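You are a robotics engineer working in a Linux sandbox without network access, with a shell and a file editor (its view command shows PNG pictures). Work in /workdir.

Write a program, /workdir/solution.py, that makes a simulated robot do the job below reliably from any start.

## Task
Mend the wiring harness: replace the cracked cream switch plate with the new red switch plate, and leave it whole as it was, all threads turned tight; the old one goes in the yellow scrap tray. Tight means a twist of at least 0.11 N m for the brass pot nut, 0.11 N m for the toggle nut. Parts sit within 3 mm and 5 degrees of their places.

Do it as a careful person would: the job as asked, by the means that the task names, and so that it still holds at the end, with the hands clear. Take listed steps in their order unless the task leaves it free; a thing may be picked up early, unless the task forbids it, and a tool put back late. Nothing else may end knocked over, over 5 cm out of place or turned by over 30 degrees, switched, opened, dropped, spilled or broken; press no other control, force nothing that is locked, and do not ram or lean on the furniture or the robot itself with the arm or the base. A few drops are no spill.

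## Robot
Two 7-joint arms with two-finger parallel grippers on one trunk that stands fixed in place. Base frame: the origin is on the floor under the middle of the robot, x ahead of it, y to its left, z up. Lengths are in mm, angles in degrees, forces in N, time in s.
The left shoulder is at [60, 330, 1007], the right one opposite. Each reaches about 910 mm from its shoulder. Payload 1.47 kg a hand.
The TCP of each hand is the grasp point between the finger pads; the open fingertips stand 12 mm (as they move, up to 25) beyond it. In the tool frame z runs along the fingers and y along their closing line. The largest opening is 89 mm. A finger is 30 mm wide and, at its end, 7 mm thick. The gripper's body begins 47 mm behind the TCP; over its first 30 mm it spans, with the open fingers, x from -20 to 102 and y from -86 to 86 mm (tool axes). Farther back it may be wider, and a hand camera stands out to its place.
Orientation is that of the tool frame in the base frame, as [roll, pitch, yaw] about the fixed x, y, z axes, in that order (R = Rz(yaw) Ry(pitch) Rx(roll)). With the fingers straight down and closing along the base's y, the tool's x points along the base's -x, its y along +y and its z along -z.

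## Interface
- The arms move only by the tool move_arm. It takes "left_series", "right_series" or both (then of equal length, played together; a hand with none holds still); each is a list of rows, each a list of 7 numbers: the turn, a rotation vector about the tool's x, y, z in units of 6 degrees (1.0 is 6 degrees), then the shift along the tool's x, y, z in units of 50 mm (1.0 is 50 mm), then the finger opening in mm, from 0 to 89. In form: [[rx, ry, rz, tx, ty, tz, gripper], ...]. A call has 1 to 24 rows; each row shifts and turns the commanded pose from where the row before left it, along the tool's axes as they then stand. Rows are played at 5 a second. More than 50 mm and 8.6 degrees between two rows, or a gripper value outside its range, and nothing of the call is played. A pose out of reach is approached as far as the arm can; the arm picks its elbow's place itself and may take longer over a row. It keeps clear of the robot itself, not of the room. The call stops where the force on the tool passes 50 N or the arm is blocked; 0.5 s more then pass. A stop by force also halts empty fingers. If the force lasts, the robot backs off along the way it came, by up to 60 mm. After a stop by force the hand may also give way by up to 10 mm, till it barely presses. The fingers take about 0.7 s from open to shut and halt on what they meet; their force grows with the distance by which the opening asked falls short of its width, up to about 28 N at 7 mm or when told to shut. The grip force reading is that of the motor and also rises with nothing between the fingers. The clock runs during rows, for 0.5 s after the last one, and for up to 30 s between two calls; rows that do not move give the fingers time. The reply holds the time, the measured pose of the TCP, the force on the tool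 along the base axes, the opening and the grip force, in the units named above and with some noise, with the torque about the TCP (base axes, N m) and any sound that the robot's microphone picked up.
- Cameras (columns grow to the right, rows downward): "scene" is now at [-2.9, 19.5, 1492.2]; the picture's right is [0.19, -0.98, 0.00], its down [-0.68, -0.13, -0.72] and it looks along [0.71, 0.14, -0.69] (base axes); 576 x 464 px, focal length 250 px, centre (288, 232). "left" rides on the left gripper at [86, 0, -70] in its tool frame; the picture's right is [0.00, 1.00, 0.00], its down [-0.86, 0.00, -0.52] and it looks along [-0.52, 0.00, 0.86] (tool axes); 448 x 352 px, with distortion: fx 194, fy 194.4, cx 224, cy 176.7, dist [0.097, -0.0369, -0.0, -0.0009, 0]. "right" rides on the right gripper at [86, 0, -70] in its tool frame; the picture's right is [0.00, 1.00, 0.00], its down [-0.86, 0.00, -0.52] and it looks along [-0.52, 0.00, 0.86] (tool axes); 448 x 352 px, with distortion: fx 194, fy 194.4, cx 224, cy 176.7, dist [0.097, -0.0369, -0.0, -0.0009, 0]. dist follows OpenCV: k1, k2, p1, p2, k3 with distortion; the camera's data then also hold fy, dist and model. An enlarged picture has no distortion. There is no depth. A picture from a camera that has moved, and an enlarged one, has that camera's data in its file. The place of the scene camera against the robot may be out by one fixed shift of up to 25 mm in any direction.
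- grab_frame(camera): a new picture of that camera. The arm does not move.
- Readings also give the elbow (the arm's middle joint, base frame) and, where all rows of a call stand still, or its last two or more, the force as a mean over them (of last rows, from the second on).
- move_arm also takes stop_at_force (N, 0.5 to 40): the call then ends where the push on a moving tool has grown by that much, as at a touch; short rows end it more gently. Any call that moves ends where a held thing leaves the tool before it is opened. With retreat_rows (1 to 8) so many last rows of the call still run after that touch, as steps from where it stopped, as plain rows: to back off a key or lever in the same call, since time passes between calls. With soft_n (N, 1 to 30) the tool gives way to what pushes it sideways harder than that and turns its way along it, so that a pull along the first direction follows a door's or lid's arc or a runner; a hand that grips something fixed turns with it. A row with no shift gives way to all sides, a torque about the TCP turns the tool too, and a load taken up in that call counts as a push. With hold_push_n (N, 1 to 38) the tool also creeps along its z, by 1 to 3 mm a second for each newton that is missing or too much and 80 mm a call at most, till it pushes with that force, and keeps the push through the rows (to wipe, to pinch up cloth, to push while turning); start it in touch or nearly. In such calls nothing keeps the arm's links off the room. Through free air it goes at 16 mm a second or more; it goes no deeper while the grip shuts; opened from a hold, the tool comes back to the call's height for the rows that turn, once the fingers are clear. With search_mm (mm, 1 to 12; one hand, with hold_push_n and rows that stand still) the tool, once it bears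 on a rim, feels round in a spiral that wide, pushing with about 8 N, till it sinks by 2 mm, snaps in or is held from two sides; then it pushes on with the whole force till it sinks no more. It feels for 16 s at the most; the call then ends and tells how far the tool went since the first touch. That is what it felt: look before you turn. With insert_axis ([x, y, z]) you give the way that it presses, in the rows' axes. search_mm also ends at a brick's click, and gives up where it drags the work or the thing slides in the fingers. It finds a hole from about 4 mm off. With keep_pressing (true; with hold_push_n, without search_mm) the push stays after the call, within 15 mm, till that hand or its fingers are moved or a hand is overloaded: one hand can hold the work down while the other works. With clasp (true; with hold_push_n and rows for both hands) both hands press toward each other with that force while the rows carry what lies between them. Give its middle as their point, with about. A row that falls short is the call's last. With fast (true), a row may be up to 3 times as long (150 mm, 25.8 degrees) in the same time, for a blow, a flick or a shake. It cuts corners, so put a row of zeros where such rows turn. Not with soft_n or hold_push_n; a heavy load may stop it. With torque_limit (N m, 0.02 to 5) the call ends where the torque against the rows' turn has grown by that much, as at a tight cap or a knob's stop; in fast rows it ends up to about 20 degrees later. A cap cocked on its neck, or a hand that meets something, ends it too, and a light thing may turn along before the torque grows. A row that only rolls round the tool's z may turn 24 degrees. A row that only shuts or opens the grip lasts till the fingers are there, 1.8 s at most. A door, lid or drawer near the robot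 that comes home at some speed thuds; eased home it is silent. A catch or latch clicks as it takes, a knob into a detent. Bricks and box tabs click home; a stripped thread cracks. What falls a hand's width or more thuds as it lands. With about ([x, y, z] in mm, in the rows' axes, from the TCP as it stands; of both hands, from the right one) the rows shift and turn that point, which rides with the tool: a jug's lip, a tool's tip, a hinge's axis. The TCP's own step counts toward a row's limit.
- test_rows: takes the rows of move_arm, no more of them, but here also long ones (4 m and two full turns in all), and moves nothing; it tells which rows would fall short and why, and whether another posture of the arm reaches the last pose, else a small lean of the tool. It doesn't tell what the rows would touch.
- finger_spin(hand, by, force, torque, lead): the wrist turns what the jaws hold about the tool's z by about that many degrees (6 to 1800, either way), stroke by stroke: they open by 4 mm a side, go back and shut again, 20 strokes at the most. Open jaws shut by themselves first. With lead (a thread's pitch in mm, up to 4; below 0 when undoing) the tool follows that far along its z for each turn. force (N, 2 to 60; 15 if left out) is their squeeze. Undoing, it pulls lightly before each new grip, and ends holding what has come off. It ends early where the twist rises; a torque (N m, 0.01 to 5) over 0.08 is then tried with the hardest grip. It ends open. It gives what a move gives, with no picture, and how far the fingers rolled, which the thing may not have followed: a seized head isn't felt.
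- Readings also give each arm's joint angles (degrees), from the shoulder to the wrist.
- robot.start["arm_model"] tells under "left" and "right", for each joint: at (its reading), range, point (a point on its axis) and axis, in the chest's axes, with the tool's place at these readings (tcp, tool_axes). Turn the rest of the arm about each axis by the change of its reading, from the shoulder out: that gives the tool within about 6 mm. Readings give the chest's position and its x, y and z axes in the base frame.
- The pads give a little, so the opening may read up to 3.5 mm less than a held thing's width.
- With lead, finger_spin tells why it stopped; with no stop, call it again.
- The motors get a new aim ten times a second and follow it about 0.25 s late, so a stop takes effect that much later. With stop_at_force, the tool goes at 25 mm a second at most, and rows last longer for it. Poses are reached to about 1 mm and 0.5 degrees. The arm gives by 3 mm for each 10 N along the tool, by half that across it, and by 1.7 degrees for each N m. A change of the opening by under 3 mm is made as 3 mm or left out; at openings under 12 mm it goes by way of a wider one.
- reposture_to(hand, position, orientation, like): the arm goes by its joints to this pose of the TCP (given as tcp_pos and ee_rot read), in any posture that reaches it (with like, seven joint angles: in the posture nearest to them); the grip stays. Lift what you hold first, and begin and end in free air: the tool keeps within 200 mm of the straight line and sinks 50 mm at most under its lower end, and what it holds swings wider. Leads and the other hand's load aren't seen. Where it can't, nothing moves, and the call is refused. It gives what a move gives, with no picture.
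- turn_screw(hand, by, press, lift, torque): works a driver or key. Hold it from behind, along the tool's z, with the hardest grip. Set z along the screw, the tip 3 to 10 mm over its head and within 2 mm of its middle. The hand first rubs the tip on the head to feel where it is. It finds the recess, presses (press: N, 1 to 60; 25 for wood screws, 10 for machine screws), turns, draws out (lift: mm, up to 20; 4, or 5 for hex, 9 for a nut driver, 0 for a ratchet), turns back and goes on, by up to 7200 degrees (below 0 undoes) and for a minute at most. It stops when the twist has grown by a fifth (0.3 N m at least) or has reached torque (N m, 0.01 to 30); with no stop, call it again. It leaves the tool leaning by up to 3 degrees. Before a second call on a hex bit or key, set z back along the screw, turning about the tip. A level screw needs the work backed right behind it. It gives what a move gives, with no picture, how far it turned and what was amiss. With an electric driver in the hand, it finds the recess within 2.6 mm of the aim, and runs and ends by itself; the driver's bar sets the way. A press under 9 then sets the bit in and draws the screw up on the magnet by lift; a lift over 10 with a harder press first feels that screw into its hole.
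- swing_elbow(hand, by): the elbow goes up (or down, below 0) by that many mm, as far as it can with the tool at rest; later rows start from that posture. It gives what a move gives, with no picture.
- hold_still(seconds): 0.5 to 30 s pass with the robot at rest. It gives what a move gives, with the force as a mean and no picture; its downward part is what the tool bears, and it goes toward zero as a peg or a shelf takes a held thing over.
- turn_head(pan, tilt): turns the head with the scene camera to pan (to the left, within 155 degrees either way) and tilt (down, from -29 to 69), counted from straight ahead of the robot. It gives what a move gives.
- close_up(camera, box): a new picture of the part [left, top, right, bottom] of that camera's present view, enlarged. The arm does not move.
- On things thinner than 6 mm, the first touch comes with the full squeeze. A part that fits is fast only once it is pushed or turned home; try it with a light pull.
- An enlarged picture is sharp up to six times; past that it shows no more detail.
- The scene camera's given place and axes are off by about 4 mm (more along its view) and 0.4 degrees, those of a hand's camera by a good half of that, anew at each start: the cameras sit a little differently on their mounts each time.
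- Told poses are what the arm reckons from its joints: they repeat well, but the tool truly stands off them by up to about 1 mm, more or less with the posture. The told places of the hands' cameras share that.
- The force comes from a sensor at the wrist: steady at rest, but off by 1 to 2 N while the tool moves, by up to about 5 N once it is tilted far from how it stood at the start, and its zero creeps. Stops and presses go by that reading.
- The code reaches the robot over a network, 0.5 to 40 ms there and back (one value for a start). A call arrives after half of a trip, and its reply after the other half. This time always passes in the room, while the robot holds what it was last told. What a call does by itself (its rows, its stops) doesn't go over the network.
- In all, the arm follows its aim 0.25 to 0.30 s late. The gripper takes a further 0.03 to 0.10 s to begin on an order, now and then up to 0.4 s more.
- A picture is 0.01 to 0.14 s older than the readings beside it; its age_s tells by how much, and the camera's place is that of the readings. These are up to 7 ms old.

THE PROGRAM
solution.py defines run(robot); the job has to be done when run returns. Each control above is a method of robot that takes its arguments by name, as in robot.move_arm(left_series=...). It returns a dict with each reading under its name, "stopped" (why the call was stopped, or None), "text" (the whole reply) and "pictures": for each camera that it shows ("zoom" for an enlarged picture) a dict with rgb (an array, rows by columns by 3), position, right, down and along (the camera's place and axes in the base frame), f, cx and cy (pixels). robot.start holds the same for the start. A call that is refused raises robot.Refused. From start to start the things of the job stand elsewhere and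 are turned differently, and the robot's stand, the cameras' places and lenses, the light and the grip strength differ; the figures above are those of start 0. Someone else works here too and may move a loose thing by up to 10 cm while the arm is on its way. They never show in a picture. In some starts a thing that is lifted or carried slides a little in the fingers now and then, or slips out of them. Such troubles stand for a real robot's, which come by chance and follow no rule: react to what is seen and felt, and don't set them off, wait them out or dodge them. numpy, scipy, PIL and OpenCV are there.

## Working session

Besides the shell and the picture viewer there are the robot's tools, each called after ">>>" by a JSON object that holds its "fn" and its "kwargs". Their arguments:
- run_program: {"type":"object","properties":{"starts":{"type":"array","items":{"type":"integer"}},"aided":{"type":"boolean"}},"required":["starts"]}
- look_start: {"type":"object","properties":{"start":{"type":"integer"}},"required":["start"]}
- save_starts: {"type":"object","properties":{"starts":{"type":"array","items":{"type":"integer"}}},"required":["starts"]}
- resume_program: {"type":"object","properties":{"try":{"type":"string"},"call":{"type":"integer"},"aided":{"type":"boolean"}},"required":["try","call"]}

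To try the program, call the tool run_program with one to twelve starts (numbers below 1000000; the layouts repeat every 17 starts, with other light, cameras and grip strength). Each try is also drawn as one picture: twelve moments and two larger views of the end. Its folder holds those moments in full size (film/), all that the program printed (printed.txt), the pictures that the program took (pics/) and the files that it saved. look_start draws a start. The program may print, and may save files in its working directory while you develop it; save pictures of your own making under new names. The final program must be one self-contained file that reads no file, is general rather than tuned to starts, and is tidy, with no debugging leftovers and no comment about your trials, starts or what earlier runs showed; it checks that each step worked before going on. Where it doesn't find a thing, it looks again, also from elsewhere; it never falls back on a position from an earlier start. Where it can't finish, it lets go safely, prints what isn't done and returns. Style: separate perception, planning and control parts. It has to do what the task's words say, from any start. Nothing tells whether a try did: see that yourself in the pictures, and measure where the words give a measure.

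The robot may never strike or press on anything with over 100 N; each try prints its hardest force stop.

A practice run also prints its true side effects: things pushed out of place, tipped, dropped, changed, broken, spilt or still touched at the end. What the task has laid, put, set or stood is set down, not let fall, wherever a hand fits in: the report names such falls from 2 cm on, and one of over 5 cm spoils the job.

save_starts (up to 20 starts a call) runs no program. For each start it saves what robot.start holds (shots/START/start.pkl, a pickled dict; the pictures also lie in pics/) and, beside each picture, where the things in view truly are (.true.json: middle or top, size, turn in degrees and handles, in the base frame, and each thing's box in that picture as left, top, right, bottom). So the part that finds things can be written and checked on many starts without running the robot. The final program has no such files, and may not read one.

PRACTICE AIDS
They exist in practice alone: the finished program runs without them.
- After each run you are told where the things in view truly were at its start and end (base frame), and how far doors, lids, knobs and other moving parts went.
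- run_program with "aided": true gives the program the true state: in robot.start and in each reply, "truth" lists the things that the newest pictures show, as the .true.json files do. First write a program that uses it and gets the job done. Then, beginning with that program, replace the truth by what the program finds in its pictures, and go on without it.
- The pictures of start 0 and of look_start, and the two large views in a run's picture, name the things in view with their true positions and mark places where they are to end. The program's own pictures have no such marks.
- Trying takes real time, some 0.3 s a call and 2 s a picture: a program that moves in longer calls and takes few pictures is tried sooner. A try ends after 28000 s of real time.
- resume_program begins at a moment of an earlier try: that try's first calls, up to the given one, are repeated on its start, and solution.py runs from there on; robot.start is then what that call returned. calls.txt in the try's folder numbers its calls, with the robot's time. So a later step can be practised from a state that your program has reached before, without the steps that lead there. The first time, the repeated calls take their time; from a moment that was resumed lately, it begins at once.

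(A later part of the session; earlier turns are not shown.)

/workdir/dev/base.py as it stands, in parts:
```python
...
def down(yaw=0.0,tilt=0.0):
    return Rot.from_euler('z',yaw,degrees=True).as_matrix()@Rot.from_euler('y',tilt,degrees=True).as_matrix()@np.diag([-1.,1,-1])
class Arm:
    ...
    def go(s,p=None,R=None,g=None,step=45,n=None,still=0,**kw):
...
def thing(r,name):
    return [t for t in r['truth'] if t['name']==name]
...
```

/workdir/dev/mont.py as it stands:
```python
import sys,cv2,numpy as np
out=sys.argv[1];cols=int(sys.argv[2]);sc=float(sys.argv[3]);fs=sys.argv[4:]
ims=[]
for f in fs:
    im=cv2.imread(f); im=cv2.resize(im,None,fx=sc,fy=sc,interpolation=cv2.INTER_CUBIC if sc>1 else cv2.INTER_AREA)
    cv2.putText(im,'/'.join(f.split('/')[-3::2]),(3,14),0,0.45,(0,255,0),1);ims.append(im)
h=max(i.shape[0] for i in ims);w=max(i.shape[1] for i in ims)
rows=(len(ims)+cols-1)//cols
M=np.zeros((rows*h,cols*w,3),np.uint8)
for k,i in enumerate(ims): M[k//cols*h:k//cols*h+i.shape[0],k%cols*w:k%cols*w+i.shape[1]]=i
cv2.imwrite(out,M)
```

>>> {"fn": "resume_program", "kwargs": {"try": "005_start0", "call": 78, "aided": true}}

```text
start 0: the program ran to its end; ended at 351 s after 31 calls; force stops 0; side effects: sp washer is still touched; picture: runs/007_start0/film.png
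truly, at the start (base frame, mm): new red switch plate middle [706.0, 0.0, 916.0], turned -79.0 degrees; black dress washer middle [590.0, -10.0, 946.0], turned -90.0 degrees; black dress washer middle [590.0, -64.0, 946.0], turned -90.0 degrees; dome knob middle [590.0, -10.0, 964.0], turned -90.0 degrees; dome knob middle [590.0, -64.0, 964.0], turned -90.0 degrees; toggle nut middle [590.0, 46.0, 947.0], turned -90.0 degrees; cracked cream switch plate middle [590.0, -10.0, 943.0], turned -90.0 degrees; scrap top [636.0, 183.0, 904.0], turned -88.0 degrees; yellow scrap tray middle [636.0, 183.0, 912.0], turned -88.0 degrees; harness holder middle [590.0, -10.0, 935.0], turned -90.0 degrees; peg board middle [652.0, -188.0, 910.0], turned -90.0 degrees
truly, at the end (base frame, mm): new red switch plate middle [706.0, 0.0, 916.0], turned -79.0 degrees; black dress washer middle [589.0, -10.0, 946.0], turned -90.0 degrees; black dress washer middle [590.0, -64.0, 979.0], turned -90.0 degrees; brass pot nut middle [589.0, -10.0, 951.0], turned -90.0 degrees; dome knob middle [589.0, -10.0, 964.0], turned -90.0 degrees; brass pot nut middle [683.0, -211.0, 910.0], turned -68.0 degrees; dome knob middle [727.0, -212.0, 917.0], turned -90.0 degrees; toggle nut middle [590.0, 46.0, 947.0], turned -90.0 degrees; cracked cream switch plate middle [589.0, -10.0, 943.0], turned -90.0 degrees; scrap top [636.0, 183.0, 904.0], turned -88.0 degrees; harness holder middle [589.0, -10.0, 935.0], turned -90.0 degrees; peg board middle [652.0, -188.0, 910.0], turned -90.0 degrees; plate rest middle [732.0, 5.0, 907.0], turned -79.0 degrees; yellow scrap tray middle [636.0, 183.0, 912.0], turned -88.0 degrees; dull control plate middle [840.0, 80.0, 901.0], turned -95.0 degrees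; old bridge plate middle [840.0, -300.0, 906.0], turned -78.0 degrees
, 0)]
go [ 682. -210. 1005.] | t 341.2 [682.0, -209.5, 1005.5] [179.9, 0.0, 90.3] F [0.0, 0.3, 0.0] T [-0.05, 0.0, 0.0] op 28.1 0.2 
go [ 590.  -64. 1005.] | t 342.8 [589.4, -63.2, 1004.3] [179.9, 0.0, 90.3] F [0.3, 0.1, 0.1] T [-0.01, 0.07, 0.01] op 36.0 0.0 
go [590. -64. 975.] | t 343.7 [589.6, -64.4, 974.8] [-180.0, 0.0, 90.3] F [0.1, 0.3, -0.1] T [-0.04, 0.03, 0.01] op 36.0 0.0 
go [590. -64. 965.] | t 345.7 [590.3, -64.0, 968.7] [179.9, 0.0, 90.3] F [0.1, 0.5, 0.6] T [-0.08, 0.03, 0.01] op 36.0 0.1 STOP
     >> stopped in row 8 (right hand): the force on the tool changed by as much as was asked; the commanded pose now lies on the row's line, as far along as the tool got
go [590.3 -64.  969.9] | t 346.9 [590.4, -63.8, 970.2] [179.9, 0.0, 90.3] F [0.3, 0.2, 0.3] T [-0.03, 0.05, 0.01] op 36.0 0.0 
    TRUTH [('swiplate', [706.0, 0.0, 916.0], -79.0, 0), ('drewasher', [589.0, -10.0, 946.0], -90.0, 0), ('drewasher', [589.0, -64.0, 946.0], -90.0, 0), ('potnut', [589.0, -10.0, 951.0], -90.0, 0), ('domknob', [589.0, -10.0, 964.0], -90.0, 0), ('potnut', [683.0, -211.0, 910.0], -68.0, 0), ('domknob', [727.0, -212.0, 917.0], -90.0, 0), ('tognut', [590.0, 46.0, 947.0], -90.0, 0), ('swiplate', [589.0, -10.0, 943.0], -90.0, 0), ('harholder', [589.0, -10.0, 935.0], -90.0, 0)]
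go [590.3 -64.  969.9] | t 348.3 [589.7, -63.9, 969.9] [-180.0, 0.0, 90.3] F [-2.0, 0.4, 0.4] T [-0.03, 0.11, 0.01] op 25.9 27.7 
    TRUTH [('swiplate', [706.0, 0.0, 916.0], -79.0, 0), ('drewasher', [589.0, -10.0, 946.0], -90.0, 0), ('drewasher', [590.0, -64.0, 947.0], -90.0, 0), ('potnut', [589.0, -10.0, 951.0], -90.0, 0), ('domknob', [589.0, -10.0, 964.0], -90.0, 0), ('potnut', [683.0, -211.0, 910.0], -68.0, 0), ('domknob', [727.0, -212.0, 917.0], -90.0, 0), ('tognut', [590.0, 46.0, 947.0], -90.0, 0), ('swiplate', [589.0, -10.0, 943.0], -90.0, 0), ('harholder', [589.0, -10.0, 935.0], -90.0, 0)]
go [ 590.3  -64.  1001.9] | t 350.7 [590.1, -63.8, 1002.2] [179.9, 0.0, 90.3] F [0.1, 0.4, -0.1] T [-0.05, 0.03, 0.01] op 25.9 27.8 
    TRUTH [('swiplate', [706.0, 0.0, 916.0], -79.0, 0), ('drewasher', [589.0, -10.0, 946.0], -90.0, 0), ('drewasher', [590.0, -64.0, 979.0], -90.0, 0), ('potnut', [589.0, -10.0, 951.0], -90.0, 0), ('domknob', [589.0, -10.0, 964.0], -90.0, 0), ('potnut', [683.0, -211.0, 910.0], -68.0, 0), ('domknob', [727.0, -212.0, 917.0], -90.0, 0), ('tognut', [590.0, 46.0, 947.0], -90.0, 0), ('swiplate', [589.0, -10.0, 943.0], -90.0, 0), ('harholder', [589.0, -10.0, 935.0], -90.0, 0)]
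```

```bash
cd /workdir; R=$(ls -d runs/* | tail -1); grep -v TRUTH $R/printed.txt | cut -c1-300; grep TRUTH $R/printed.txt | grep -o "('potnut', \[[^)]*)" | grep -v -- '-10.0, 951'; python3 dev/mont.py pics/m.png 4 1.0 $R/pics/*zoom.png
```

```text
finger_spin{'hand': 'right', 'by': -360, 'force': 30, 'lead': -0.8} | t 246.9 [589.4, -64.4, 978.9] [-179.6, -0.1, 30.4] F [-0.1, 0.3, 0.3] T [-0.03, -0.01, 0.01] op 24.8 0.0 
     >> fingers rolled: -360.0
     >> strokes: 4
real 39.246459007263184 None
finger_spin{'hand': 'right', 'by': -360, 'force': 30, 'lead': -0.8} | t 283.0 [589.4, -64.7, 979.5] [-179.2, 0.0, 30.7] F [0.3, 0.3, 0.3] T [-0.04, 0.06, 0.0] op 24.8 0.1 
     >> fingers rolled: -360.0
     >> strokes: 4
real 39.614654779434204 None
finger_spin{'hand': 'right', 'by': -360, 'force': 30, 'lead': -0.8} | t 319.1 [589.7, -64.6, 980.1] [-179.0, -0.2, 31.0] F [0.1, 0.1, 0.2] T [-0.01, 0.02, 0.0] op 24.8 0.0 
     >> fingers rolled: -360.0
     >> strokes: 4
real 39.665977478027344 None
finger_spin{'hand': 'right', 'by': -360, 'force': 30, 'lead': -0.8} | t 327.6 [589.2, -64.8, 986.0] [179.1, -0.2, -168.9] F [0.1, 0.0, 0.0] T [0.0, 0.02, 0.01] op 15.5 28.3 STOP
     >> fingers rolled: -160.0
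     >> strokes: 2
     >> stopped: it has come off its thread and is still held
real 12.082021951675415 it has come off its thread and is still held
go [589.2 -64.8 991. ] | t 328.8 [589.2, -64.6, 991.0] [179.1, -0.2, -168.9] F [0.4, 0.0, 0.1] T [0.01, 0.08, 0.01] op 15.5 27.5 
go [ 589.2  -64.8 1016. ] | t 332.4 [589.5, -65.4, 1015.5] [-180.0, 0.0, 90.2] F [0.0, 0.2, 0.2] T [-0.02, 0.02, 0.01] op 15.5 28.1 
go [ 682. -210. 1016.] | t 334.0 [682.3, -210.1, 1015.9] [-180.0, 0.0, 90.3] F [-0.1, 0.4, -0.2] T [-0.07, 0.0, 0.01] op 15.5 27.9 
go [ 682. -210.  945.] | t 335.0 [683.1, -210.3, 946.1] [179.9, 0.0, 90.3] F [0.2, 0.3, 0.6] T [-0.04, 0.02, 0.01] op 15.5 27.8 
go [ 682. -210.  925.] | t 338.1 [682.9, -210.2, 935.3] [-180.0, 0.0, 90.3] F [0.2, 0.5, 0.6] T [-0.07, 0.04, 0.01] op 15.5 28.0 STOP
     >> stopped in row 13 (right hand): the force on the tool changed by as much as was asked; the commanded pose now lies on the row's line, as far along as the tool got
go [ 682.9 -210.2  936.3] | t 339.3 [683.0, -210.4, 936.5] [-180.0, 0.0, 90.3] F [0.1, 0.2, 0.1] T [-0.02, 0.03, 0.0] op 28.1 0.0 
go [ 682.9 -210.2  966.3] | t 340.2 [682.8, -210.0, 966.6] [179.9, 0.0, 90.3] F [-0.1, 0.3, 0.0] T [-0.04, 0.0, 0.0] op 28.1 0.0 
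go [ 682. -210. 1005.] | t 341.2 [682.0, -209.5, 1005.5] [179.9, 0.0, 90.3] F [0.0, 0.3, 0.0] T [-0.05, 0.0, 0.0] op 28.1 0.2 
go [ 590.  -64. 1005.] | t 342.8 [589.4, -63.2, 1004.3] [179.9, 0.0, 90.3] F [0.3, 0.1, 0.1] T [-0.01, 0.07, 0.01] op 36.0 0.0 
go [590. -64. 975.] | t 343.7 [589.6, -64.4, 974.8] [-180.0, 0.0, 90.3] F [0.1, 0.3, -0.1] T [-0.04, 0.03, 0.01] op 36.0 0.0 
go [590. -64. 965.] | t 345.7 [590.3, -64.0, 968.7] [179.9, 0.0, 90.3] F [0.1, 0.5, 0.6] T [-0.08, 0.03, 0.01] op 36.0 0.1 STOP
     >> stopped in row 8 (right hand): the force on the tool changed by as much as was asked; the commanded pose now lies on the row's line, as far along as the tool got
go [590.3 -64.  969.9] | t 346.9 [590.4, -63.8, 970.2] [179.9, 0.0, 90.3] F [0.3, 0.2, 0.3] T [-0.03, 0.05, 0.01] op 36.0 0.0 
go [590.3 -64.  969.9] | t 348.3 [589.7, -63.9, 969.9] [-180.0, 0.0, 90.3] F [-2.0, 0.4, 0.4] T [-0.03, 0.11, 0.01] op 25.9 27.7 
go [ 590.3  -64.  1001.9] | t 350.7 [590.1, -63.8, 1002.2] [179.9, 0.0, 90.3] F [0.1, 0.4, -0.1] T [-0.05, 0.03, 0.01] op 25.9 27.8 
('potnut', [589.0, -64.0, 954.0], -128.0, 0)
('potnut', [589.0, -64.0, 955.0], -127.0, 0)
('potnut', [589.0, -64.0, 956.0], -127.0, 0)
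('potnut', [589.0, -64.0, 961.0], 33.0, 1)
('potnut', [589.0, -64.0, 966.0], 33.0, 1)
('potnut', [589.0, -66.0, 991.0], -68.0, 1)
('potnut', [683.0, -211.0, 911.0], -68.0, 1)
('potnut', [683.0, -211.0, 910.0], -68.0, 0)
('potnut', [683.0, -211.0, 910.0], -68.0, 0)
('potnut', [683.0, -211.0, 910.0], -68.0, 0)
('potnut', [683.0, -211.0, 910.0], -68.0, 0)
```

View /workdir/pics/m.png

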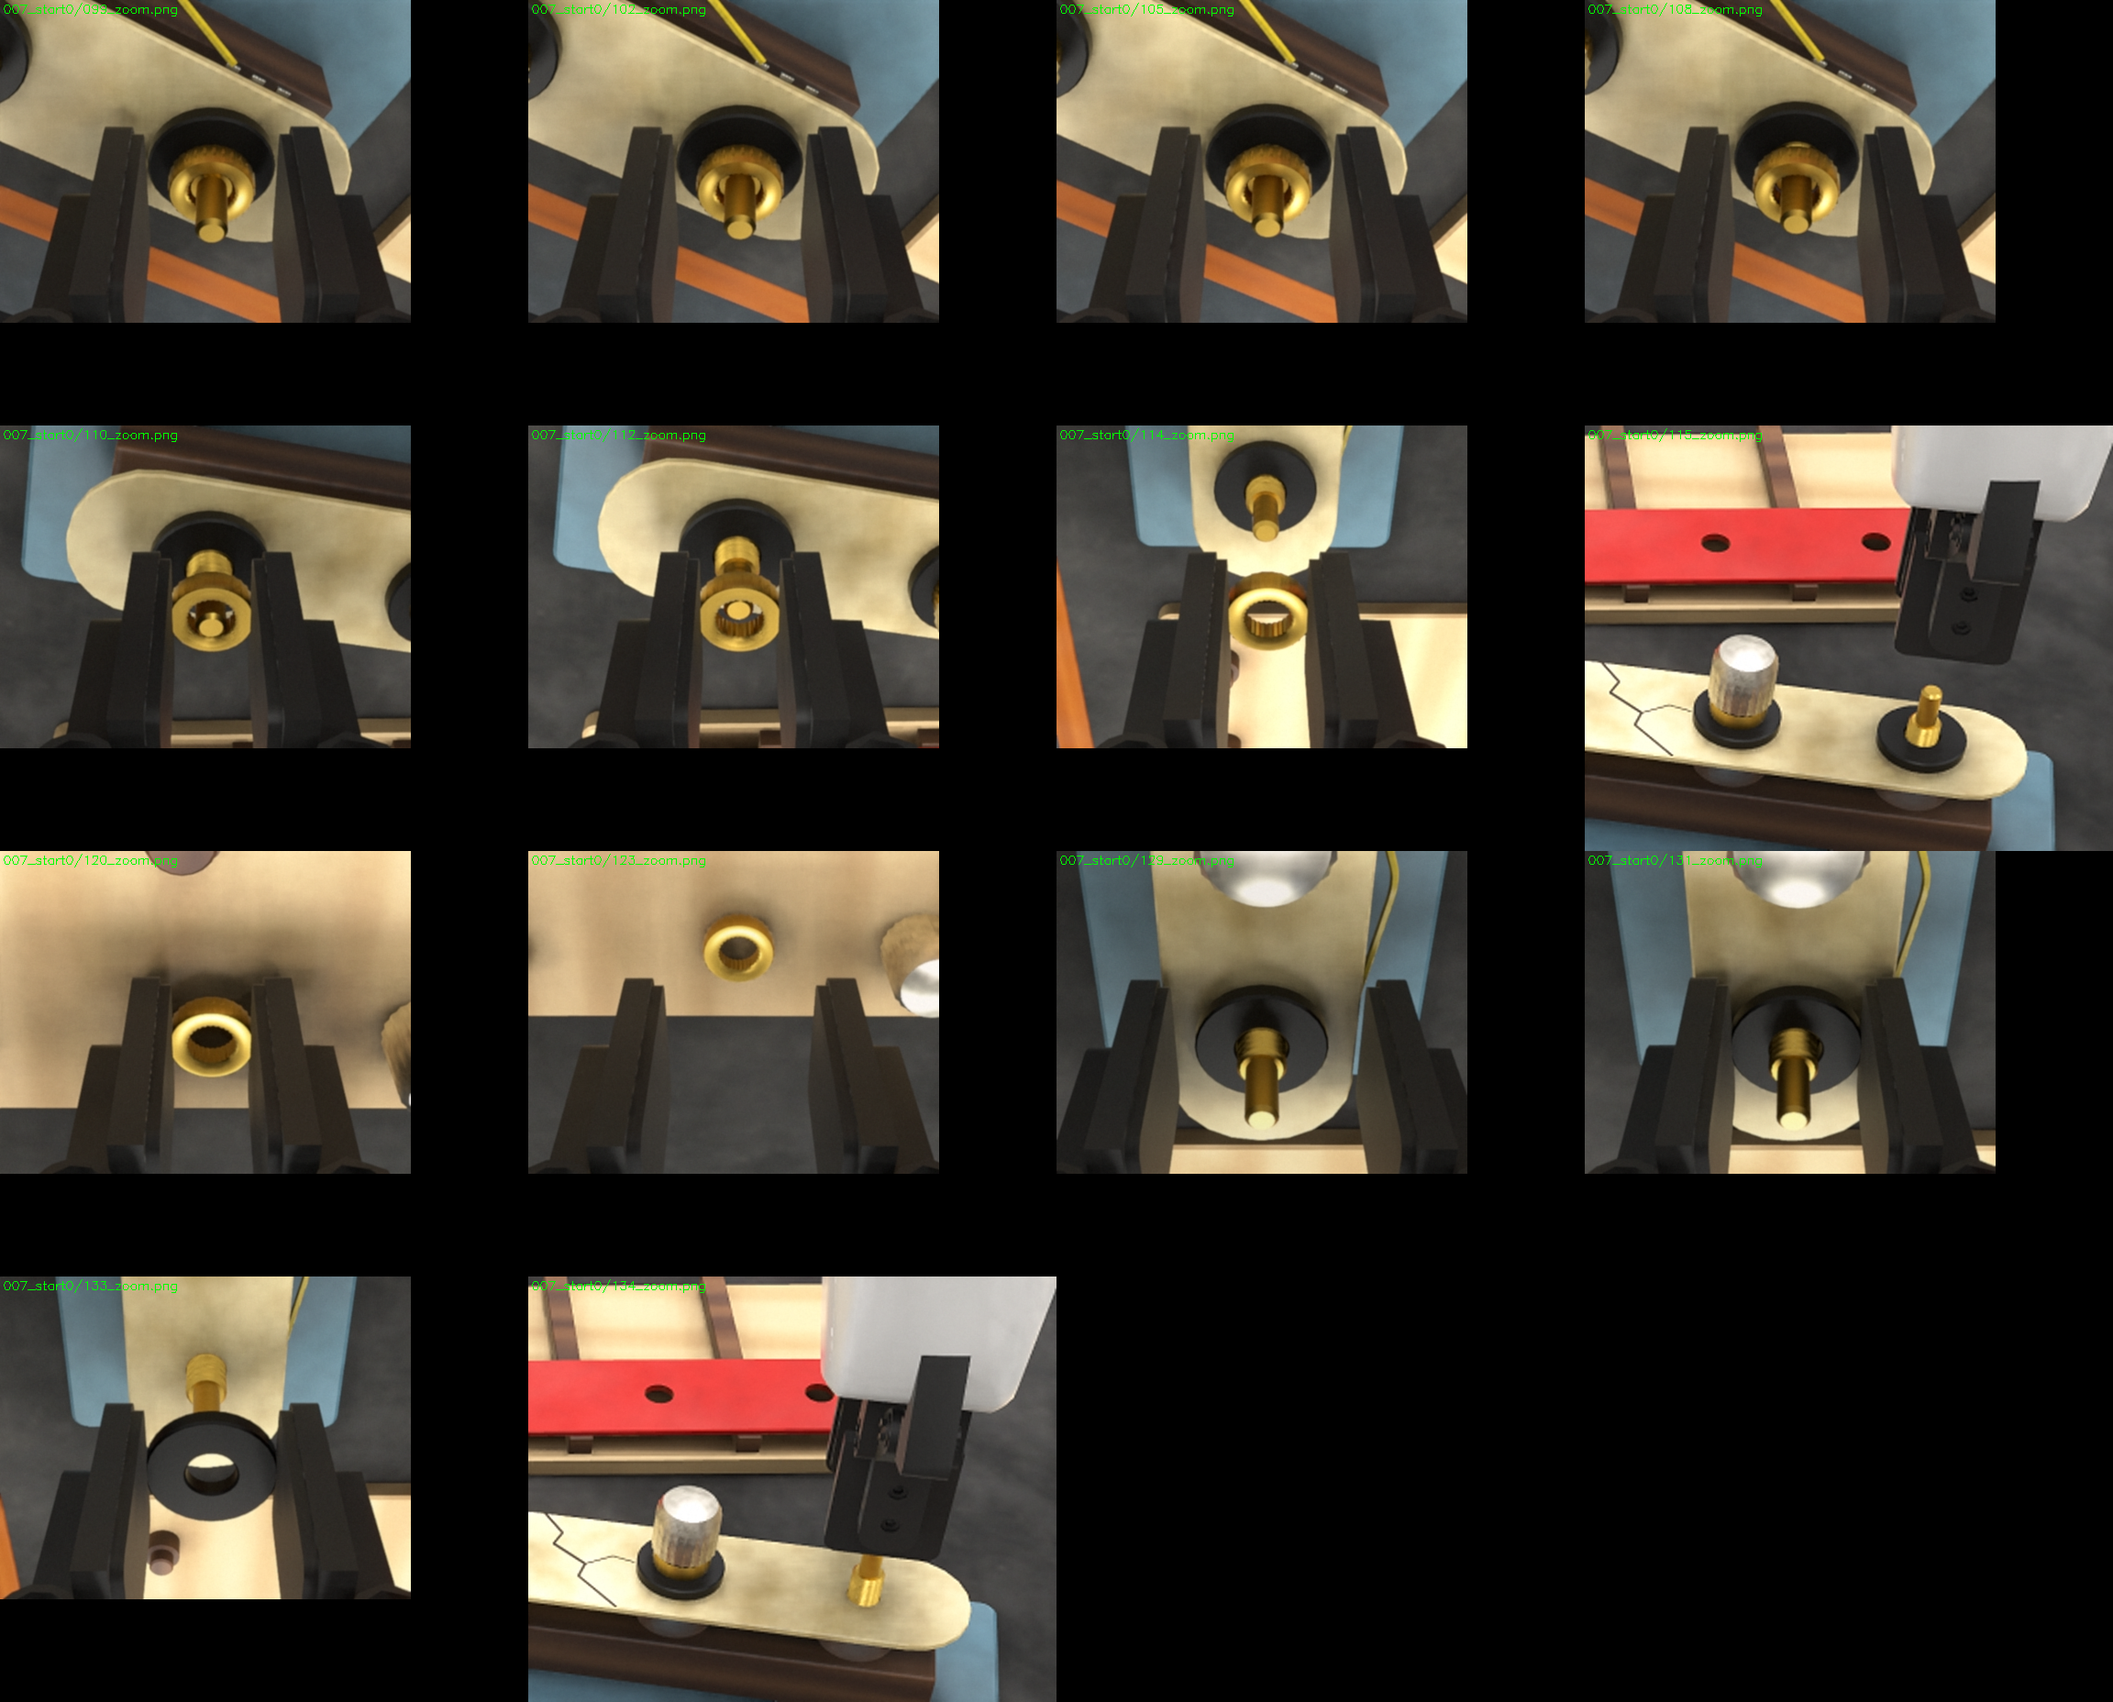

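```bash
cd /workdir; cat > dev/e5.py <<'E'
import time
def run(robot):
    t0=time.time()
    H=np.array(thing(robot.start,'cracked cream switch plate')[0]['centre'])
    a=Arm(robot,'right'); l=Arm(robot,'left')
    r=l.go([300,330,1200])
    K=np.array([H[0],H[1]-54,0])
    a.go(K+[0,0,1040],down(-90),g=34)
    a.go(K+[0,0,1020],still=2)
    for ax in range(3):
        for k in list(range(1,9))+list(range(7,-1,-1)):
            a.go(K+[0,0,1020]+np.eye(3)[ax]*0.3*k)
    print('t',t0,time.time())
E
cat dev/base.py dev/e5.py > solution.py
```

```text
(no output)
```

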